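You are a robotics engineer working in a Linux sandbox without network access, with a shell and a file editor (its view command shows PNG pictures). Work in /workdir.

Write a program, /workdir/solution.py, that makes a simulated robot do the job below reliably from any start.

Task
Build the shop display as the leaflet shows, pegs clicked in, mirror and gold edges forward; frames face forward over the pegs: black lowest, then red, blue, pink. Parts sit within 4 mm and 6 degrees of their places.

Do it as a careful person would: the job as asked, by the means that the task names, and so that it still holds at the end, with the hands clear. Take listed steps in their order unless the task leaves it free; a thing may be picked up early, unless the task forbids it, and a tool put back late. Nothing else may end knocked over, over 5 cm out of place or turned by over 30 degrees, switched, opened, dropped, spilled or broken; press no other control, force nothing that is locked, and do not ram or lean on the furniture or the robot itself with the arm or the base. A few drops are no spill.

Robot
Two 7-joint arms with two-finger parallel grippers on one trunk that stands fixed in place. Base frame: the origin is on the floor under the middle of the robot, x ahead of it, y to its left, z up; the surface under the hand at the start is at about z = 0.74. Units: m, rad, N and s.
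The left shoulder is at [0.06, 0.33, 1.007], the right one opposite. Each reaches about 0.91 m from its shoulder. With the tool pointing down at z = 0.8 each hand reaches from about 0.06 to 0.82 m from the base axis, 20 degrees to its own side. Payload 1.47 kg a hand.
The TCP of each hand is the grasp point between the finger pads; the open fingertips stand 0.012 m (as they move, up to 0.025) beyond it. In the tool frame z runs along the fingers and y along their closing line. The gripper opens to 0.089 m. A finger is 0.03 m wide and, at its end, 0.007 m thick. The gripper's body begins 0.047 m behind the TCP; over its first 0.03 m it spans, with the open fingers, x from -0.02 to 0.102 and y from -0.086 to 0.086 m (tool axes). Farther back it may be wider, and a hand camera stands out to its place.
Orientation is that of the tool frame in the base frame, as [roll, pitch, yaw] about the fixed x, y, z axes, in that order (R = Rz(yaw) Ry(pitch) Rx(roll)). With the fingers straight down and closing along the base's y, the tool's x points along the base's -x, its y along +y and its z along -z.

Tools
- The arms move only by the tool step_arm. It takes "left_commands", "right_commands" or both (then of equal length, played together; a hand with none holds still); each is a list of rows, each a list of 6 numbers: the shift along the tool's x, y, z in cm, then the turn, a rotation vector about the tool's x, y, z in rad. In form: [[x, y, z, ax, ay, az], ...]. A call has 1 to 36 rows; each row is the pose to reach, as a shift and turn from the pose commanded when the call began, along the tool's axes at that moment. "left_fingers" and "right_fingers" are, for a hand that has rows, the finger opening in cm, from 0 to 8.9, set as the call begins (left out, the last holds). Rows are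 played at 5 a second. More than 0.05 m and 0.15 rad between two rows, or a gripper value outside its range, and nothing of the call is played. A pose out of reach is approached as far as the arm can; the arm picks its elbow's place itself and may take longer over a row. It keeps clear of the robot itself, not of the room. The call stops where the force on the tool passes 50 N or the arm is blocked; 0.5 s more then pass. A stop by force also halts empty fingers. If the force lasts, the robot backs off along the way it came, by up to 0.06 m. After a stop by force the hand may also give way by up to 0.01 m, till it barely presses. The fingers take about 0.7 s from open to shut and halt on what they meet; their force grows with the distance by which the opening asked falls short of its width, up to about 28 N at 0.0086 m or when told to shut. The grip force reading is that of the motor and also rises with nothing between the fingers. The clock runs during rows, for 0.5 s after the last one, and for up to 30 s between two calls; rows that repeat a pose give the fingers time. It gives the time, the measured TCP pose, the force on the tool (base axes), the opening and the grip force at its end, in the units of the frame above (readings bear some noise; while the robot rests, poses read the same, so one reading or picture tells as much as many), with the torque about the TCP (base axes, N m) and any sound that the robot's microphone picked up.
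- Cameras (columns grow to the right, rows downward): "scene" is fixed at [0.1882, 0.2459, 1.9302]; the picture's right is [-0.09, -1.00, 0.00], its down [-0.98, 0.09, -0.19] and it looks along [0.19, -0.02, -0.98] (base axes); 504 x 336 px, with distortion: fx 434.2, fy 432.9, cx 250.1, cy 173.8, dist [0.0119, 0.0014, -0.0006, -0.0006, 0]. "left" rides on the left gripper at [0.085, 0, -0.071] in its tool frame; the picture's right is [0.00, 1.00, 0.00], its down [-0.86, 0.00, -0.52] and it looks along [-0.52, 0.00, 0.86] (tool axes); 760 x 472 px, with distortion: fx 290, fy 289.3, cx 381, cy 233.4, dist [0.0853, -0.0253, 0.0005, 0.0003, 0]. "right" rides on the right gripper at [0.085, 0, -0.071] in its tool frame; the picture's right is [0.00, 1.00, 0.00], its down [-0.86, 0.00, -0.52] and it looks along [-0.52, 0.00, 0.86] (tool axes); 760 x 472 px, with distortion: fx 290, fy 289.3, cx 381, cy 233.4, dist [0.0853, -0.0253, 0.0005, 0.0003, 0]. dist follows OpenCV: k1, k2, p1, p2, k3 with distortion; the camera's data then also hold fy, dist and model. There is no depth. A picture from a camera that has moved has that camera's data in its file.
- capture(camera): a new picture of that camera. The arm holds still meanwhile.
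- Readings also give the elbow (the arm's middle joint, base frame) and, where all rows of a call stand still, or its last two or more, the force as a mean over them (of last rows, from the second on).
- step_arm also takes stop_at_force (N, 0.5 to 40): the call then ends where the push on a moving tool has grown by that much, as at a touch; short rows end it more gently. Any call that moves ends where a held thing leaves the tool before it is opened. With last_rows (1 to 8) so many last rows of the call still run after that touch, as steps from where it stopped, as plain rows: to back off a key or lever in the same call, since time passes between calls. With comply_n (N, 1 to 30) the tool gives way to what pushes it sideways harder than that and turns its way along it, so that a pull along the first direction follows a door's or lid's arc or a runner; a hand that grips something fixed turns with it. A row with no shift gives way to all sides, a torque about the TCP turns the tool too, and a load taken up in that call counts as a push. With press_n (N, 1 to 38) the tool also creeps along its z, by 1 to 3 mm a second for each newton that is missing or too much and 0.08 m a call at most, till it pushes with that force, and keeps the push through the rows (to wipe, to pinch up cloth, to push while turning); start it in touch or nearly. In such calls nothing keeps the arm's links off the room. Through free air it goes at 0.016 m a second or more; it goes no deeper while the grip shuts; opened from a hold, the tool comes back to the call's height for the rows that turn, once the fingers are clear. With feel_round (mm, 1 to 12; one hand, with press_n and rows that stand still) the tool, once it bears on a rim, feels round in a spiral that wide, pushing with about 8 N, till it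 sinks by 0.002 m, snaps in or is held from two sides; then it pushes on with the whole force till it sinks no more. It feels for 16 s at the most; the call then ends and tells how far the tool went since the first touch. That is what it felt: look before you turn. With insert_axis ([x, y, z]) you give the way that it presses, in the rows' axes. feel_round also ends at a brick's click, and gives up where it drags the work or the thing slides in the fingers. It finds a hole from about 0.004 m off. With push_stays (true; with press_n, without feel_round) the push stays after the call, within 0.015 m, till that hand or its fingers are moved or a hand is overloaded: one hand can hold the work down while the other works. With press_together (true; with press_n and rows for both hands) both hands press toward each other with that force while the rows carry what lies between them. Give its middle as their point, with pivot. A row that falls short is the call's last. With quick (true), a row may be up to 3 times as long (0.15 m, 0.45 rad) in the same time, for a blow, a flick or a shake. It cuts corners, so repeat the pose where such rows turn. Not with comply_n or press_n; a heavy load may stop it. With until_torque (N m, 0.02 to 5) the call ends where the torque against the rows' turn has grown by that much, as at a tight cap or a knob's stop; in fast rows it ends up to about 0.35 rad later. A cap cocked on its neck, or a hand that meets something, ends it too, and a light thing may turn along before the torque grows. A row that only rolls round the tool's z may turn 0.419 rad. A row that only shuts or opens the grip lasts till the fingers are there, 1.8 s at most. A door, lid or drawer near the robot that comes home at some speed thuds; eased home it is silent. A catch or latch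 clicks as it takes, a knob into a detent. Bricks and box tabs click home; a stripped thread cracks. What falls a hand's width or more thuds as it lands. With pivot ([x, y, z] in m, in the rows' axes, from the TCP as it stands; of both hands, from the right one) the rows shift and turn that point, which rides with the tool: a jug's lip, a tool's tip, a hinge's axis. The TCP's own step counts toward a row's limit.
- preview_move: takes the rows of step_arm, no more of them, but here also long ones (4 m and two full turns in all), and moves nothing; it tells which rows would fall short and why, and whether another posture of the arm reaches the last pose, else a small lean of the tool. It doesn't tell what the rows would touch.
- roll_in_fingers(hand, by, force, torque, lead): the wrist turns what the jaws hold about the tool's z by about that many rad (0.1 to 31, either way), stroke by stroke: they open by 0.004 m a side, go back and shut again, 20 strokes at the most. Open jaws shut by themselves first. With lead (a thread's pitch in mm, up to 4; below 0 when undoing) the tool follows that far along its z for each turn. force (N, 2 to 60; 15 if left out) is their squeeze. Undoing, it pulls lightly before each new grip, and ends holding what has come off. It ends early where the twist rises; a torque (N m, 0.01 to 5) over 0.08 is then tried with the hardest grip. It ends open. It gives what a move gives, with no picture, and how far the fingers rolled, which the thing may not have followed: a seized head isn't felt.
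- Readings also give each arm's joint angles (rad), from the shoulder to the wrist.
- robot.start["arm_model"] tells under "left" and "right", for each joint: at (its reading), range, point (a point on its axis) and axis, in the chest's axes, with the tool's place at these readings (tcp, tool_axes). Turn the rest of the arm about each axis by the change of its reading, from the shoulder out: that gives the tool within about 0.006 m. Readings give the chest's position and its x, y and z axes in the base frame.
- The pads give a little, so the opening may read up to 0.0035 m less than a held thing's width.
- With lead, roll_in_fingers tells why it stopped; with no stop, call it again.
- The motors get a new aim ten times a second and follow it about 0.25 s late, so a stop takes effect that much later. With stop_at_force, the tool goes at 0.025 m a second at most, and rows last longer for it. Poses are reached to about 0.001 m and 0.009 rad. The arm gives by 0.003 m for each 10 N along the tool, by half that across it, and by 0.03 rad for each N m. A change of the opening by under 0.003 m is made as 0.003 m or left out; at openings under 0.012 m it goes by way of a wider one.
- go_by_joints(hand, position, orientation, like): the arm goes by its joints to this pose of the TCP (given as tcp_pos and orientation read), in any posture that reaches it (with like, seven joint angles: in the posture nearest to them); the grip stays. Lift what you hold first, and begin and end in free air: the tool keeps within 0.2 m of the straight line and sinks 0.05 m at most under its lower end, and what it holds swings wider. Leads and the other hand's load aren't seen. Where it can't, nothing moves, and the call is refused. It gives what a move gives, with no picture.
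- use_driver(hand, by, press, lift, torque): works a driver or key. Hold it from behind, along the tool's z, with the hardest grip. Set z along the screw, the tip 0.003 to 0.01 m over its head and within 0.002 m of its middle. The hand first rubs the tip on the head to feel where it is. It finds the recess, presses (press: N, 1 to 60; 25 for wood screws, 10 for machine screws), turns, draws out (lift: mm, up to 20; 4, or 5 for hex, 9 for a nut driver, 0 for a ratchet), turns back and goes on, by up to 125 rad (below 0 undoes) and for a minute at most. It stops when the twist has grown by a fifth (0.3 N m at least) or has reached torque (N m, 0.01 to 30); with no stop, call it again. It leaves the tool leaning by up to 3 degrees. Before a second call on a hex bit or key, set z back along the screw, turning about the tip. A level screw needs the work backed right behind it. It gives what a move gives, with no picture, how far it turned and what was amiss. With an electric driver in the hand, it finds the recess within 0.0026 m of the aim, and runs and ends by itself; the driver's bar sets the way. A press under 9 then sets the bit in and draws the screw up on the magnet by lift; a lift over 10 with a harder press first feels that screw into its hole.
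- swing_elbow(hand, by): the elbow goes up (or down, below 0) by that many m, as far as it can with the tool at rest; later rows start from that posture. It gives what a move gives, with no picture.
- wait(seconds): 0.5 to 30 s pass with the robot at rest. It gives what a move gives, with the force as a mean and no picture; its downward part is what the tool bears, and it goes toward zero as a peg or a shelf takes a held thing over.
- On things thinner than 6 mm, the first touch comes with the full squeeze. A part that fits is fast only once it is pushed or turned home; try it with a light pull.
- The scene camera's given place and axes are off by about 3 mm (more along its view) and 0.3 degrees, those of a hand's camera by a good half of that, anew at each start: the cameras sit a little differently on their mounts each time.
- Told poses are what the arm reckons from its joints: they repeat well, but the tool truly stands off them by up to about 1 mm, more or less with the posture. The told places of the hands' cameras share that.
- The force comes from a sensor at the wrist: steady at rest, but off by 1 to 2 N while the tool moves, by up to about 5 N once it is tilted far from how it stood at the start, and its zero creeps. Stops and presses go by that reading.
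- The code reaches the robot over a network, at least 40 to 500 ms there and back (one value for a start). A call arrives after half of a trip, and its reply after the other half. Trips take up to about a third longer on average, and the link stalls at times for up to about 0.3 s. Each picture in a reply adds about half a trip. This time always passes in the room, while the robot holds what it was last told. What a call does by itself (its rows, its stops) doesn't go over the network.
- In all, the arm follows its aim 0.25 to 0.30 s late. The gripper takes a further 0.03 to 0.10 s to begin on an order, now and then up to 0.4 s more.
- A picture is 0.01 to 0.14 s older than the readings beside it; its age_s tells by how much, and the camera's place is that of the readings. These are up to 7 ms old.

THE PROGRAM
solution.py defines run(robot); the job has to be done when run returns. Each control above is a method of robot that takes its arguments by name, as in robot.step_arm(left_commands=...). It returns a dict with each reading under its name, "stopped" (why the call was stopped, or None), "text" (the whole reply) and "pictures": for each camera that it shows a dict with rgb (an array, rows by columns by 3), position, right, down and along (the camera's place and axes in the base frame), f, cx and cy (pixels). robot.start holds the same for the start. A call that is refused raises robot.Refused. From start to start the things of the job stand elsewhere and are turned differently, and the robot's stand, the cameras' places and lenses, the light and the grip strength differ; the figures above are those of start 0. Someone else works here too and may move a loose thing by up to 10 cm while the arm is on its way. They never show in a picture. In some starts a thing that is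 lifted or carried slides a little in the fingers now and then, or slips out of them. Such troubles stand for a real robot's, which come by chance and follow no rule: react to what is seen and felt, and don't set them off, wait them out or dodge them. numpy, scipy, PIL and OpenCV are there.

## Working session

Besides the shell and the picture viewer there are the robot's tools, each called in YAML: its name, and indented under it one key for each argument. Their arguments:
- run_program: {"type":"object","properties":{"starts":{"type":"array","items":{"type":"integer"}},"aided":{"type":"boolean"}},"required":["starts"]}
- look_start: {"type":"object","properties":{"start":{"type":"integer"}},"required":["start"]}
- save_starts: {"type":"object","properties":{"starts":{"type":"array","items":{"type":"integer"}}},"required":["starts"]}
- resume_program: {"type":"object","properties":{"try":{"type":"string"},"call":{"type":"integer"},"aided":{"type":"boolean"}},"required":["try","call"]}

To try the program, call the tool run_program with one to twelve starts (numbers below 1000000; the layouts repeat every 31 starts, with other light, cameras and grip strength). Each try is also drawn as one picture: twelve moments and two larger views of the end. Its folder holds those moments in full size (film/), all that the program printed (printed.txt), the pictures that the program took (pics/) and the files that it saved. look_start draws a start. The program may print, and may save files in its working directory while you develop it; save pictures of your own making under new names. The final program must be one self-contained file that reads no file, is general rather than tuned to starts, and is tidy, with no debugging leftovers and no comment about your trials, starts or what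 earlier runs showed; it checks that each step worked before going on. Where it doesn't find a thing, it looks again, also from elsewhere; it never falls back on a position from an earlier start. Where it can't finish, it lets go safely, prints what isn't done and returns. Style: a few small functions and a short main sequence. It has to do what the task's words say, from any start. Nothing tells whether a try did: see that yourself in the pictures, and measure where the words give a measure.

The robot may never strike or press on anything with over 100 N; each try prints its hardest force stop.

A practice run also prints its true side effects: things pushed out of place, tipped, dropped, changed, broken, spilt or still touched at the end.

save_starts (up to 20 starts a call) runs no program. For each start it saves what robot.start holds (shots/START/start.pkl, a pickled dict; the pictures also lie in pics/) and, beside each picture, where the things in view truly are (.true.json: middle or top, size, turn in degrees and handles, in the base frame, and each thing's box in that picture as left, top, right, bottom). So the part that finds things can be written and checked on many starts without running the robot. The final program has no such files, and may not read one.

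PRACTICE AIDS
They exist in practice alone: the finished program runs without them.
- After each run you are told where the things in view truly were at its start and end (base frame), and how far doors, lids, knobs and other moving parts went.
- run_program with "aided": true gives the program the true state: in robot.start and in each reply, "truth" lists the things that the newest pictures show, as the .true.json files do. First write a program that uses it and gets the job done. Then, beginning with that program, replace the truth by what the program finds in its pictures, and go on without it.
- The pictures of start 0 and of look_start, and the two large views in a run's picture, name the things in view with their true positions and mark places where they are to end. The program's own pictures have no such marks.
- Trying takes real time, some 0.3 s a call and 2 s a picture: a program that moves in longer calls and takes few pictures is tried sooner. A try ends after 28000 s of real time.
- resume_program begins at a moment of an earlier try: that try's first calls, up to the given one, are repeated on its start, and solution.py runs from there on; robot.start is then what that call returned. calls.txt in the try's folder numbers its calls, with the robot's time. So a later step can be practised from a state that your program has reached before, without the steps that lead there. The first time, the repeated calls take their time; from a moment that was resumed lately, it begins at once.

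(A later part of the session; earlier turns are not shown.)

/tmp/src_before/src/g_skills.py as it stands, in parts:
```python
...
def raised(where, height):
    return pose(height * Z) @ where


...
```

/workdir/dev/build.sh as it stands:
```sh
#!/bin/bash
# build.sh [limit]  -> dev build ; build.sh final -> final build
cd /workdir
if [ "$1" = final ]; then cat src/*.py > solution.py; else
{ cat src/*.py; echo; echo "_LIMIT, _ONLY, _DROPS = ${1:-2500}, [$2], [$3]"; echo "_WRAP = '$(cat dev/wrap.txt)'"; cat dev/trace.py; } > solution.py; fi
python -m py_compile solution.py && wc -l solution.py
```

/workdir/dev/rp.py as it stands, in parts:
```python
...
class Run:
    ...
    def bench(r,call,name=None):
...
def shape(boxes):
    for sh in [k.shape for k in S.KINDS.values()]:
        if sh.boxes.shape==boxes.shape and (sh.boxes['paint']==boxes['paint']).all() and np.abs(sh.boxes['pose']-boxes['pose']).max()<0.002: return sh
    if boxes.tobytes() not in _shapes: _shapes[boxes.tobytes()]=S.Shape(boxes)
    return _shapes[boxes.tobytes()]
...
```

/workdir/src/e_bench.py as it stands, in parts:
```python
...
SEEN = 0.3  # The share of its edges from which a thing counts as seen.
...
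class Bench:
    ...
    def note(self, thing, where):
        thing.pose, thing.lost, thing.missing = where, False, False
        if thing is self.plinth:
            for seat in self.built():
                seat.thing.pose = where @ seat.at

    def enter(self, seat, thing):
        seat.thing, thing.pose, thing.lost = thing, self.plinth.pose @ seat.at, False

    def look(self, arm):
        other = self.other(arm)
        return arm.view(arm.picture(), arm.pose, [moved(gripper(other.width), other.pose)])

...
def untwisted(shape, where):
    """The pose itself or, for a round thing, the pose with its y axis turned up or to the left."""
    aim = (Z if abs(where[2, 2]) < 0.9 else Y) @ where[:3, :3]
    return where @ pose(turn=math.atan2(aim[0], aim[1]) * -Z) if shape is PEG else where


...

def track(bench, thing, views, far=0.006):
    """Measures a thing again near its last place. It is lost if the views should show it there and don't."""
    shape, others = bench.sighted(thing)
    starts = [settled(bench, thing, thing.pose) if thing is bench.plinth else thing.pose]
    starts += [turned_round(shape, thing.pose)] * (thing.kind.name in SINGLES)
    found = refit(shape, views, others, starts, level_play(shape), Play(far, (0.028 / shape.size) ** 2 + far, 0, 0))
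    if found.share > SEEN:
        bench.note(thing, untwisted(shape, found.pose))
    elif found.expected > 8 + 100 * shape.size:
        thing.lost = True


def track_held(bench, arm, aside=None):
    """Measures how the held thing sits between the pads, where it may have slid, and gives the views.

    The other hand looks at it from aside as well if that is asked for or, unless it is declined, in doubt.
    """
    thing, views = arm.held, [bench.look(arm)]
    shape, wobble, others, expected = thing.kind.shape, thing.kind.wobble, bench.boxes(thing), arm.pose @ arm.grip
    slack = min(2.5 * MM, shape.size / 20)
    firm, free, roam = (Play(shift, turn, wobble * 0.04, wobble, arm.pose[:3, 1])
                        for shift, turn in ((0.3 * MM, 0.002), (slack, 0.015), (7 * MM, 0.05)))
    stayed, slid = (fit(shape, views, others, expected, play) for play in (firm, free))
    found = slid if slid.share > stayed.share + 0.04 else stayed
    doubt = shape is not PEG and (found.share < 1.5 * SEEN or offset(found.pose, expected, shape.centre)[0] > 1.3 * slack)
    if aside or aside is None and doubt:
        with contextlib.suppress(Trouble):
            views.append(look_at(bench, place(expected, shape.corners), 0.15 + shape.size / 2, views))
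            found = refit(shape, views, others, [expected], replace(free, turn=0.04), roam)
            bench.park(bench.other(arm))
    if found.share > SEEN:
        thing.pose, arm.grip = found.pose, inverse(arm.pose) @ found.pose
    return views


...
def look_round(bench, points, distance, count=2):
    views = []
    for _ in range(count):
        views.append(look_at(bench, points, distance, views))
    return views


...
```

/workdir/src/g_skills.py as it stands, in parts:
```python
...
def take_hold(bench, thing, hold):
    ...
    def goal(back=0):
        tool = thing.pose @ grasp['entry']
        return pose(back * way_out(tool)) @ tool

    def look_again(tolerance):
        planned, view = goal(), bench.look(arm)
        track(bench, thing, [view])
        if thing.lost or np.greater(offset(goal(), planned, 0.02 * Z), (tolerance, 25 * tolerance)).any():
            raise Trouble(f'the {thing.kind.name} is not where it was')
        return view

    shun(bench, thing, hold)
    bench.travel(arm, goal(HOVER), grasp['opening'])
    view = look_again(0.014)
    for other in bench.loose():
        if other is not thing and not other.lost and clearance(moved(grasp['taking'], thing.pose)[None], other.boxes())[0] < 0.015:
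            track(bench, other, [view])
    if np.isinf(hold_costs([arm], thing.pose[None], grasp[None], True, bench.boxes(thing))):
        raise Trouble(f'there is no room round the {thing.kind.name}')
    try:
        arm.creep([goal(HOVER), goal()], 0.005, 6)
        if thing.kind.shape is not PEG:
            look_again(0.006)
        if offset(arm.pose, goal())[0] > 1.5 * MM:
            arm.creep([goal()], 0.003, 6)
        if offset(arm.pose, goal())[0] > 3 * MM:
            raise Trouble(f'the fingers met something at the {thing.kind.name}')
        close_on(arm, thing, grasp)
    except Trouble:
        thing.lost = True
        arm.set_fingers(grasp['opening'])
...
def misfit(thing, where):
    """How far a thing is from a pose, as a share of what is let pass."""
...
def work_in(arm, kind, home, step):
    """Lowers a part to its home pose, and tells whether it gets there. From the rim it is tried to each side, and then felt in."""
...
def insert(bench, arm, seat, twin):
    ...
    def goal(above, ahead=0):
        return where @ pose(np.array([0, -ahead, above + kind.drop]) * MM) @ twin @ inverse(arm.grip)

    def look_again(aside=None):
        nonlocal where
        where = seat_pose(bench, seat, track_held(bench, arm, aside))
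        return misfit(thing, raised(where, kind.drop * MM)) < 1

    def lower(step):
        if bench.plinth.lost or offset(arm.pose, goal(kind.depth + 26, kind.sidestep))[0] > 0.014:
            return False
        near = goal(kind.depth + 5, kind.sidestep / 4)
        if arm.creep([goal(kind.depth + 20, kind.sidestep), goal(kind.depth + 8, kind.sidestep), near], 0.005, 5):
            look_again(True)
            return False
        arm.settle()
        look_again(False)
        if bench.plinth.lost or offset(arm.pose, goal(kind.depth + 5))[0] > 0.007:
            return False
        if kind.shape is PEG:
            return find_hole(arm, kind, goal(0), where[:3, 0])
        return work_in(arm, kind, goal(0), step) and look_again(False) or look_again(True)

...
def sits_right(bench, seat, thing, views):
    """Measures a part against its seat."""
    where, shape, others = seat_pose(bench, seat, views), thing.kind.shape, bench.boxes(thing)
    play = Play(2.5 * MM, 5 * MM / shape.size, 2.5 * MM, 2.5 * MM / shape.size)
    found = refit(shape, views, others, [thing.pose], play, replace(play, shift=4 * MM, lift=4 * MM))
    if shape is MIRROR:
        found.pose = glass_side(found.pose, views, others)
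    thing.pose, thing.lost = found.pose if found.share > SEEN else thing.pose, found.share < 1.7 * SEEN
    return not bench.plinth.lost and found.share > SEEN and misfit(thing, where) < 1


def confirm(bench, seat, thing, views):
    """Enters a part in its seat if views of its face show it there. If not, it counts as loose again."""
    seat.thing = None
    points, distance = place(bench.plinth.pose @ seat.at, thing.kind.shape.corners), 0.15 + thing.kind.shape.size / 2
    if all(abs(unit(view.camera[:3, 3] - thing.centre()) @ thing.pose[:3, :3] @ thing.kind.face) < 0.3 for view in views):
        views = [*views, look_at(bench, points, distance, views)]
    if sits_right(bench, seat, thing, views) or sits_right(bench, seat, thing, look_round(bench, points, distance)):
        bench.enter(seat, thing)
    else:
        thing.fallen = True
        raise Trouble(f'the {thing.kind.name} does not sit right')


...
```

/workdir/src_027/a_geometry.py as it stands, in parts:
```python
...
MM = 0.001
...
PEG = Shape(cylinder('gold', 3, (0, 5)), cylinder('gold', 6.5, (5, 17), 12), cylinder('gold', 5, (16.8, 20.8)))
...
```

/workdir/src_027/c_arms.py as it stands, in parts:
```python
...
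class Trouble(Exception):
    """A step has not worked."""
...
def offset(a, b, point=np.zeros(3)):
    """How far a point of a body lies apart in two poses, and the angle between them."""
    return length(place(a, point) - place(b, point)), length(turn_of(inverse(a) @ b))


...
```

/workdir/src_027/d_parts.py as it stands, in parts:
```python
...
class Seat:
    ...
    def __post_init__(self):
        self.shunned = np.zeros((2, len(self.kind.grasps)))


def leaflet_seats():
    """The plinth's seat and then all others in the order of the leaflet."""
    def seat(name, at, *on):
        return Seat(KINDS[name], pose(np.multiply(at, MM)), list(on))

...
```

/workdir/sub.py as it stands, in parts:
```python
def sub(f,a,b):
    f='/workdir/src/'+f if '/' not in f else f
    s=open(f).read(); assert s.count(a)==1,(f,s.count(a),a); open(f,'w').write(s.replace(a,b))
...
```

```bash
cd /workdir && python - <<'E'
from sub import *
sub('g_skills.py',"""        return misfit(thing, raised(where, kind.drop * MM)) < 1
""","""        return misfit(thing, raised(where, kind.drop * MM)) < (1 if kind.push else 0.65 + 0.1 * tried)
""")
sub('g_skills.py',"return work_in(arm, kind, goal(0), step) and look_again(False) or look_again(True)","return work_in(arm, kind, goal(0), step) and kind.push and look_again(False) or look_again(True)")
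sub('g_skills.py',"and found.share > SEEN and misfit(thing, where) < 1","and found.share > SEEN and misfit(thing, where) < seat.leeway")
sub('g_skills.py',"""    if sits_right(bench, seat, thing, views) or sits_right(bench, seat, thing, look_round(bench, points, distance)):
        bench.enter(seat, thing)
    else:
        thing.fallen = True
        raise Trouble(f'the {thing.kind.name} does not sit right')
""","""    right = sits_right(bench, seat, thing, views) or sits_right(bench, seat, thing, look_round(bench, points, distance))
    seat.leeway, thing.fallen = min(1.05, seat.leeway + 0.15), not right
    if not right:
        raise Trouble(f'the {thing.kind.name} does not sit right')
    bench.enter(seat, thing)
""")
sub('d_parts.py',"""        self.shunned = np.zeros((2, len(self.kind.grasps)))


def leaflet""","""        self.shunned = np.zeros((2, len(self.kind.grasps)))
        self.leeway = 1 if self.kind.push else 0.8  # The misfit that passes; it grows a little with each check.


def leaflet""")
sub('e_bench.py',"""    doubt = shape is not PEG and (found.share < 1.5 * SEEN or offset(found.pose, expected, shape.centre)[0] > 1.3 * slack)
""","""    apart, angle = offset(found.pose, expected, shape.centre)
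    doubt = shape is not PEG and (found.share < 1.5 * SEEN or apart > 1.3 * slack or angle > 0.08)
""")
sub('e_bench.py',"def track(bench, thing, views, far=0.006):","def track(bench, thing, views, far=0.006, enough=SEEN):")
sub('e_bench.py',"""    if found.share > SEEN:
        bench.note(thing, untwisted(shape, found.pose))""","""    if found.share > enough:
        bench.note(thing, untwisted(shape, found.pose))""")
sub('g_skills.py',"""    def look_again(tolerance):
        planned, view = goal(), bench.look(arm)
        track(bench, thing, [view])""","""    def look_again(tolerance, enough):
        planned, view = goal(), bench.look(arm)
        track(bench, thing, [view], enough=enough)""")
sub('g_skills.py',"view = look_again(0.014)","view = look_again(0.014, SEEN)")
sub('g_skills.py',"            look_again(0.006)","            look_again(0.006, 0.7 * SEEN)")
E
grep -n "draw\|choose_site\|TROUBLE\|set_aside\|^ *[0-9]* #[0-9]* *= (" runs/028_start47/log.txt | grep -v "    = " | head -40 | cut -c1-170
```

```text
91:    41 #18   choose_site 
94:    41 #18    set_aside peg@(505 157 746)
128:    92 #31     draw_shelf shelf@(814 592 755)
129:    92 #31      TROUBLE the hands can not get at the shelf
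131:    92 #31   choose_site 
135:    92 #31     draw_shelf shelf@(814 592 755)
136:    92 #31      TROUBLE the hands can not get at the shelf
313:   175 #67   choose_site 
317:   175 #67     draw_shelf shelf@(814 592 755)
318:   175 #67      TROUBLE the hands can not get at the shelf
320:   175 #67   draw_display 
321:   175 #67    draw dish@(535 238 747) (510 272 740) yaw 2.1 tilt 0.0
346:   206 #77   choose_site 
350:   206 #77     draw_shelf shelf@(814 592 755)
351:   206 #77      TROUBLE the hands can not get at the shelf
353:   206 #77   draw_display 
354:   206 #77    draw plinth@(724 166 750) (641 138 740) yaw -89.3 tilt 0.0
381:   239 #86   choose_site 
385:   239 #86     draw_shelf shelf@(814 592 755)
386:   239 #86      TROUBLE the hands can not get at the shelf
388:   239 #86   draw_display 
389:   239 #86    draw plinth@(650 140 749) (617 138 740) yaw -89.4 tilt 0.0
414:   270 #96   choose_site 
418:   270 #96     draw_shelf shelf@(814 592 755)
419:   270 #96      TROUBLE the hands can not get at the shelf
496:   309 #114   = (549 136 782) yaw -88.6 tilt 0.0 
584:   340 #133   = (599 138 810) yaw -88.4 tilt 0.0 
676:   388 #153   = (648 140 838) yaw -88.4 tilt 0.0 
693:   388 #154   draw_shelf shelf@(813 593 754)
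780:   442 #180   = (699 141 866) yaw -88.4 tilt 0.0 
881:   533 #213   = (536 137 781) yaw -88.5 tilt 0.0 
1070:   700 #282   = (587 138 809) yaw -88.4 tilt 0.0 
1166:   786 #319   = (637 139 837) yaw -88.3 tilt 0.0 
1270:   893 #359   = (687 141 865) yaw -88.4 tilt 0.0 
1358:   956 #388   = (735 137 864) yaw -89.3 tilt 0.0 
1446:   999 #406   = (734 142 964) yaw -88.4 tilt 0.0 
1537:  1048 #428   = (510 136 749) yaw -88.3 tilt 0.0 
1625:  1089 #446   = (540 137 786) yaw -88.5 tilt 0.0 
1709:  1127 #463   = (589 138 814) yaw -88.4 tilt 0.0 
1788:  1178 #490  TROUBLE the blue frame slipped out of the fingers
```

```bash
cd /workdir && for r in 36 37 39 40 48 53 47 43; do echo "== $r"; python dev/ins.py 028_$r 2>&1 | cut -c1-200 | head -30; done | head -120
```

```text
== 36
== 37
== 39
== 40
== 48
== 53
== 47
== 43
```

```bash
cd /workdir && sed -n 1271,1375p runs/028_start47/log.txt | grep -v "move \|park \|picture" | cut -c1-200; cat dev/ins.py | head -20
```

```text
   893 #359  click_in left
   895 #360   step l n=6 fingers=0.0 -> (688.1 141.5 919.7) F(-0.3 -1.2 0.0) w0.0 
   898 #361   step l n=8 stop_at_force=4 -> (687.2 139.9 913.4) F(-0.3 -1.4 0.5) M(0.19 -0.05 0.00) w0.0 stopped in row 7 (left hand): the force on the tool changed by as much as was asked; the comman
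   898 #361   bear left 17 2
   899 #362    step l n=3  -> (687.7 139.6 913.2) F(-3.3 -0.9 8.7) w0.0 
   900 #363    step l n=2  -> (687.8 139.0 912.8) F(-3.9 -0.7 13.1) w0.0 
   900 #363   bear left 27 3
   902 #364    step l n=3  -> (688.1 138.6 912.6) F(-4.2 -0.6 19.7) w0.0 
   903 #365    step l n=2  -> (688.3 138.7 912.3) F(-5.0 -0.7 23.1) w0.0 
   904 #366    step l n=1  -> (688.2 138.6 912.3) F(-4.4 -0.6 24.4) w0.0 
   904 #366   bear left 36 3
   905 #367    step l n=2  -> (688.0 137.9 912.1) F(-4.5 -0.9 29.9) w0.0 
   906 #368    step l n=1  -> (688.0 137.6 912.1) F(-5.9 -0.3 33.6) w0.0 
   907 #369    step l n=1  -> (687.3 137.7 911.6) F(-5.1 -0.6 33.4) SNAP w0.0 
   909 #370   step l n=6 fingers=3.0 -> (687.1 140.8 949.5) F(-0.3 -1.2 -0.2) w30.0 
   909 #370   = 1 
   909 #370 bring seat mirror (0 109 124)
   909 #370  best_plan mirror@(700 14 800)
   909 #370   = plan 2.8 left grasp at(-40 0 88) z(0.37 0.00 -0.93) x(0.93 0.00 0.37) w4 cpu 0.1
   909 #370  take_hold mirror@(700 14 800) left grasp at(-40 0 88) z(0.37 0.00 -0.93) x(0.93 0.00 0.37) w4
   914 #371    step l n=20 fingers=1.6 -> (653.7 14.8 895.7) F(-0.2 -1.3 0.0) w16.0  q(0.61 0.54 -0.10 1.64 -0.23 0.65 0.69)
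   914 #372   track mirror@(700 14 800)
   914 #372    refit share 0.87 of 34 moved (-0.2 -1.0 0.0) (0.0 -0.0 0.1) cpu 0.1
   914 #372    =  (700 13 744) yaw -0.2 tilt 0.0 | est-true (0.8 -0.0 -0.0) yaw 0.0 tilt 0
   918 #373   step l n=11 stop_at_force=6 -> (653.9 13.4 846.2) F(-0.4 -1.3 -0.1) w16.0 
   918 #374   track mirror@(700 13 800)
   918 #374    refit share 0.51 of 26 moved (0.0 0.0 -0.0) (-0.0 -0.0 0.0) cpu 0.1
   918 #374    =  (700 13 744) yaw -0.2 tilt 0.0 | est-true (0.8 0.0 -0.0) yaw 0.0 tilt 0
   918 #374   close_on left mirror@(700 13 800)
   920 #375    step l n=2 fingers=0.0 -> (653.7 13.2 846.1) F(-0.6 -1.5 -0.2) w4.0 
   922 #376  step l n=6  -> (654.0 13.0 885.6) F(-0.4 -1.3 -1.5) w4.0 
   922 #376  insert left seat mirror (0 109 124) (0 0 0) yaw 0.0 tilt 0.0
   928 #377    step l n=27  -> (733.1 189.2 1025.5) F(-0.2 -1.2 -1.2) w4.0  q(-0.07 0.89 0.39 0.67 0.07 1.55 -1.37)
   928 #377   track_held left
   928 #378    fit share 0.77 of 19 moved (0.0 -0.1 -0.1) (-0.0 0.0 -0.0) cpu 0.0
   928 #378    fit share 0.78 of 19 moved (0.0 -0.0 -0.8) (0.0 0.0 0.0) cpu 0.0
   928 #378    =  (735 143 923) yaw -88.4 tilt 0.2 | est-true (-0.5 -0.8 5.1) yaw -88.0 tilt 5
   928 #378   seat_pose seat mirror (0 109 124)
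   928 #378    track plinth@(625 139 749) 0.004
   928 #378     refit share 0.77 of 197 moved (0.0 0.3 -0.1) (-0.0 -0.0 -0.1) cpu 0.1
   928 #378     =  (625 139 740) yaw -88.5 tilt 0.0 | est-true (-0.6 0.2 -0.1) yaw -88.0 tilt 0
   928 #378    fit share 0.00 of 19 moved (0.0 -0.0 0.0) (0.0 0.0 0.0) cpu 0.0
   928 #378    = (734 142 864) yaw -88.5 tilt 0.0 
   928 #378   misfit 18.51 (-1.2 0.2 59.2) (0.2 0.2 0.1)
   931 #379   step l n=6 stop_at_force=5 -> (733.6 187.3 1005.6) F(-0.2 -1.6 -0.9) w4.0 
   931 #379   track_held left 0
   931 #380    fit share 0.74 of 19 moved (-0.0 -0.0 -0.1) (-0.0 0.0 -0.0) cpu 0.0
   931 #380    fit share 0.81 of 19 moved (-0.0 -0.6 -1.1) (-0.1 0.0 -0.0) cpu 0.0
   931 #380    =  (735 140 902) yaw -88.4 tilt 0.2 | est-true (-0.3 -2.5 4.3) yaw -88.0 tilt 5
   931 #380   seat_pose seat mirror (0 109 124)
   931 #380    track plinth@(625 139 750) 0.004
   931 #380     refit share 0.74 of 197 moved (0.1 -0.7 -0.1) (-0.0 -0.0 0.0) cpu 0.1
   931 #380     =  (626 138 740) yaw -88.5 tilt 0.0 | est-true (-0.4 -0.6 -0.1) yaw -88.0 tilt 0
   931 #380    fit share 0.00 of 22 moved (0.0 0.0 0.0) (0.0 -0.0 -0.0) cpu 0.0
   931 #380    = (734 141 864) yaw -88.5 tilt 0.0 
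   931 #380   misfit 11.97 (0.8 0.3 38.3) (-0.2 -0.1 0.1)
   931 #380   work_in left mirror (733 188 967) yaw -88.5 tilt 158.1 0.0018
   936 #381    step l n=34 stop_at_force=3.5 -> (733.3 187.8 987.3) F(0.0 -1.0 0.0) M(0.10 -0.05 0.01) w4.0 stopped in row 21 (left hand): the force on the tool changed by as much as was asked; the co
   939 #382    step l n=24 stop_at_force=3.5 -> (733.5 190.0 987.2) F(0.3 -1.2 -0.9) M(0.11 -0.09 -0.01) w4.0 stopped in row 11 (left hand): the force on the tool changed by as much as was asked; the 
   942 #383    step l n=25 stop_at_force=3.5 -> (733.0 186.2 987.4) F(0.3 -1.1 -0.4) M(0.07 -0.13 0.01) w4.0 stopped in row 12 (left hand): the force on the tool changed by as much as was asked; the c
   945 #384    step l n=24 stop_at_force=3.5 -> (733.3 187.8 986.3) F(0.2 -1.0 0.0) M(0.04 -0.09 -0.01) w4.0 stopped in row 11 (left hand): the force on the tool changed by as much as was asked; the c
   945 #384    feel_round left 12
   952 #385     step l n=5 press_n=12 feel_round=3 -> (734.2 184.5 969.4) F(-0.2 -1.1 0.4) M(0.16 -0.06 0.01) w4.0 stopped in row 5 (left hand): it sank and bears again, or is held from two sides; the
   952 #385    = 1 
   952 #385   track_held left 0
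   952 #386    fit share 0.67 of 18 moved (-0.0 -0.0 -0.0) (-0.0 0.0 -0.1) cpu 0.0
   952 #386    fit share 0.81 of 18 moved (0.0 -1.4 -1.3) (-0.2 0.0 -0.1) cpu 0.0
   952 #386    =  (736 135 865) yaw -88.5 tilt 0.9 | est-true (0.5 -1.2 1.3) yaw -88.0 tilt 0
   952 #386   seat_pose seat mirror (0 109 124)
   952 #386    track plinth@(626 138 750) 0.004
   952 #386     refit share 0.58 of 214 moved (0.2 -2.5 -0.2) (0.0 -0.0 -0.8) cpu 0.1
   952 #386     =  (626 136 740) yaw -89.3 tilt 0.0 | est-true (-0.3 -3.1 -0.2) yaw -88.0 tilt 0
   952 #386    fit share 0.00 of 31 moved (0.0 0.0 0.0) (-0.0 -0.0 -0.0) cpu 0.0
   952 #386    = (735 137 864) yaw -89.3 tilt 0.0 
   952 #386   misfit 0.80 (1.4 0.8 1.5) (-0.1 -1.0 0.8)
   952 #386   let_go left
   954 #387    step l n=2 fingers=1.1 -> (734.2 184.4 969.4) F(-0.3 -1.2 -0.1) w10.8 
   956 #388    step l n=5  -> (733.8 185.4 1018.9) F(-0.1 -1.2 0.2) w10.8 
   956 #388   = (735 137 864) yaw -89.3 tilt 0.0 
   956 #389  confirm seat mirror (0 109 124) mirror@(736 136 921)
   956 #389   look_at 0.256
   965 #390     step l n=34  -> (612.9 130.5 1052.1) F(-0.2 -1.4 0.0) w10.8  q(0.34 -0.04 0.05 2.12 -0.61 0.44 -1.83)
   965 #391   sits_right seat mirror (0 109 124) mirror@(736 136 921)
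   965 #391    seat_pose seat mirror (0 109 124)
   965 #391     track plinth@(626 136 750) 0.004
   965 #391      refit share 0.72 of 331 moved (-0.4 2.9 -0.2) (-0.0 -0.0 1.0) cpu 0.2
   965 #391      =  (625 139 740) yaw -88.3 tilt 0.0 | est-true (-0.6 -0.2 -0.2) yaw -88.0 tilt 0
   965 #391     fit share 0.18 of 92 moved (0.1 -0.1 -0.1) (0.0 -0.0 -0.0) cpu 0.0
   965 #391     = (734 142 864) yaw -88.3 tilt 0.0 
   965 #391    refit share 0.70 of 151 moved (-0.5 5.9 -1.5) (0.6 0.1 0.2) cpu 0.1
   965 #391    misfit 0.26 (0.4 0.7 0.0) (-0.1 -0.3 0.0)
   965 #391    = 1 (735 141 864) yaw -88.3 tilt 0.3 | est-true (-0.0 -0.3 -0.2) yaw -88.0 tilt 0
# insertion statistics
import sys,re,collections,glob
out=collections.defaultdict(list)
for f in sorted(glob.glob(f'/workdir/runs/{sys.argv[1]}_start*/log.txt'),key=lambda f:int(f.split('start')[1].split('/')[0])):
    s=f.split('start')[1].split('/')[0]; L=open(f).read().split('\n'); k=0
    for k,l in enumerate(L):
        m=re.match(r'\s*\d+ #(\d+)\s+work_in \w+ (.*?) \((\S+) (\S+) (\S+)\)',l)
        if not m: continue
        d=len(l[12:])-len(l[12:].lstrip()); z0=float(m[5]); txt=''; j=k+1; ctx=''
        while j<len(L) and L[j] and len(L[j][12:])-len(L[j][12:].lstrip())>d:
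            x=L[j]; z=re.search(r'-> \(\S+ \S+ (\S+)\)',x)
            if z and 'stop_at_force' in x: txt+=f' {float(z[1])-z0:.0f}'
            if z and 'feel_round' in x: txt+=f' F{float(z[1])-z0:.0f}'
            if 'SNAP' in x: txt+='*'
            j+=1
        res=''
        for x in L[j:j+30]:
            if 'misfit' in x: res+=' m'+x.split('misfit')[1].split()[0]
            if 'let_go' in x: break
            if 'move ' in x and 'look_at' not in ''.join(L[j:j+30]): res+=' retry'; break
```

```bash
cd /workdir && OMP_NUM_THREADS=1 python dev/dry.py 29 && dev/build.sh 2500 && sed -n '/^def _vision/,/^for _n/p' solution.py | cut -c1-260
```

```text
29 sid *2 she *4 H peg *2 go *2 put H peg go *2 mir hea nam bla red go blu put pin go OK robot 880s pics 126 cpu 57s
2213 solution.py
def _vision(name):
    f = globals()[name]
    def g(shape, views, others, *a, **k):
        _T['vis'] += 1; t0 = time.process_time()
        try: r = f(shape, views, others, *a, **k)
        finally: _T['vis'] -= 1
        if not _T['vis']:
            s = a[0] if name == 'fit' else None if name == 'find' else a[0][0]
            _log(f'{name} share {r.share:.2f} of {r.expected}' + ('' if name == 'find' else f' moved {_f(place(r.pose, shape.centre) - place(s, shape.centre))} {_f(turn_of(r.pose @ inverse(s)), 57.3)}') + f' cpu {time.process_time() - t0:.1f}')
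            pickle.dump(dict(kind=name, call=_T['call'], names=_names(shape), boxes=shape.boxes, views=[(v.file, v.camera, v.robot_boxes, v.gain) for v in views], others=others,
                             args=[vars(x) if isinstance(x, Play) else None if callable(x) else x for x in a], result=vars(r), truth=_T['truth']), _EV); _EV.flush()
        return r
    globals()[name] = g
for _n in ('fit', 'refit', 'find'): _vision(_n)
```

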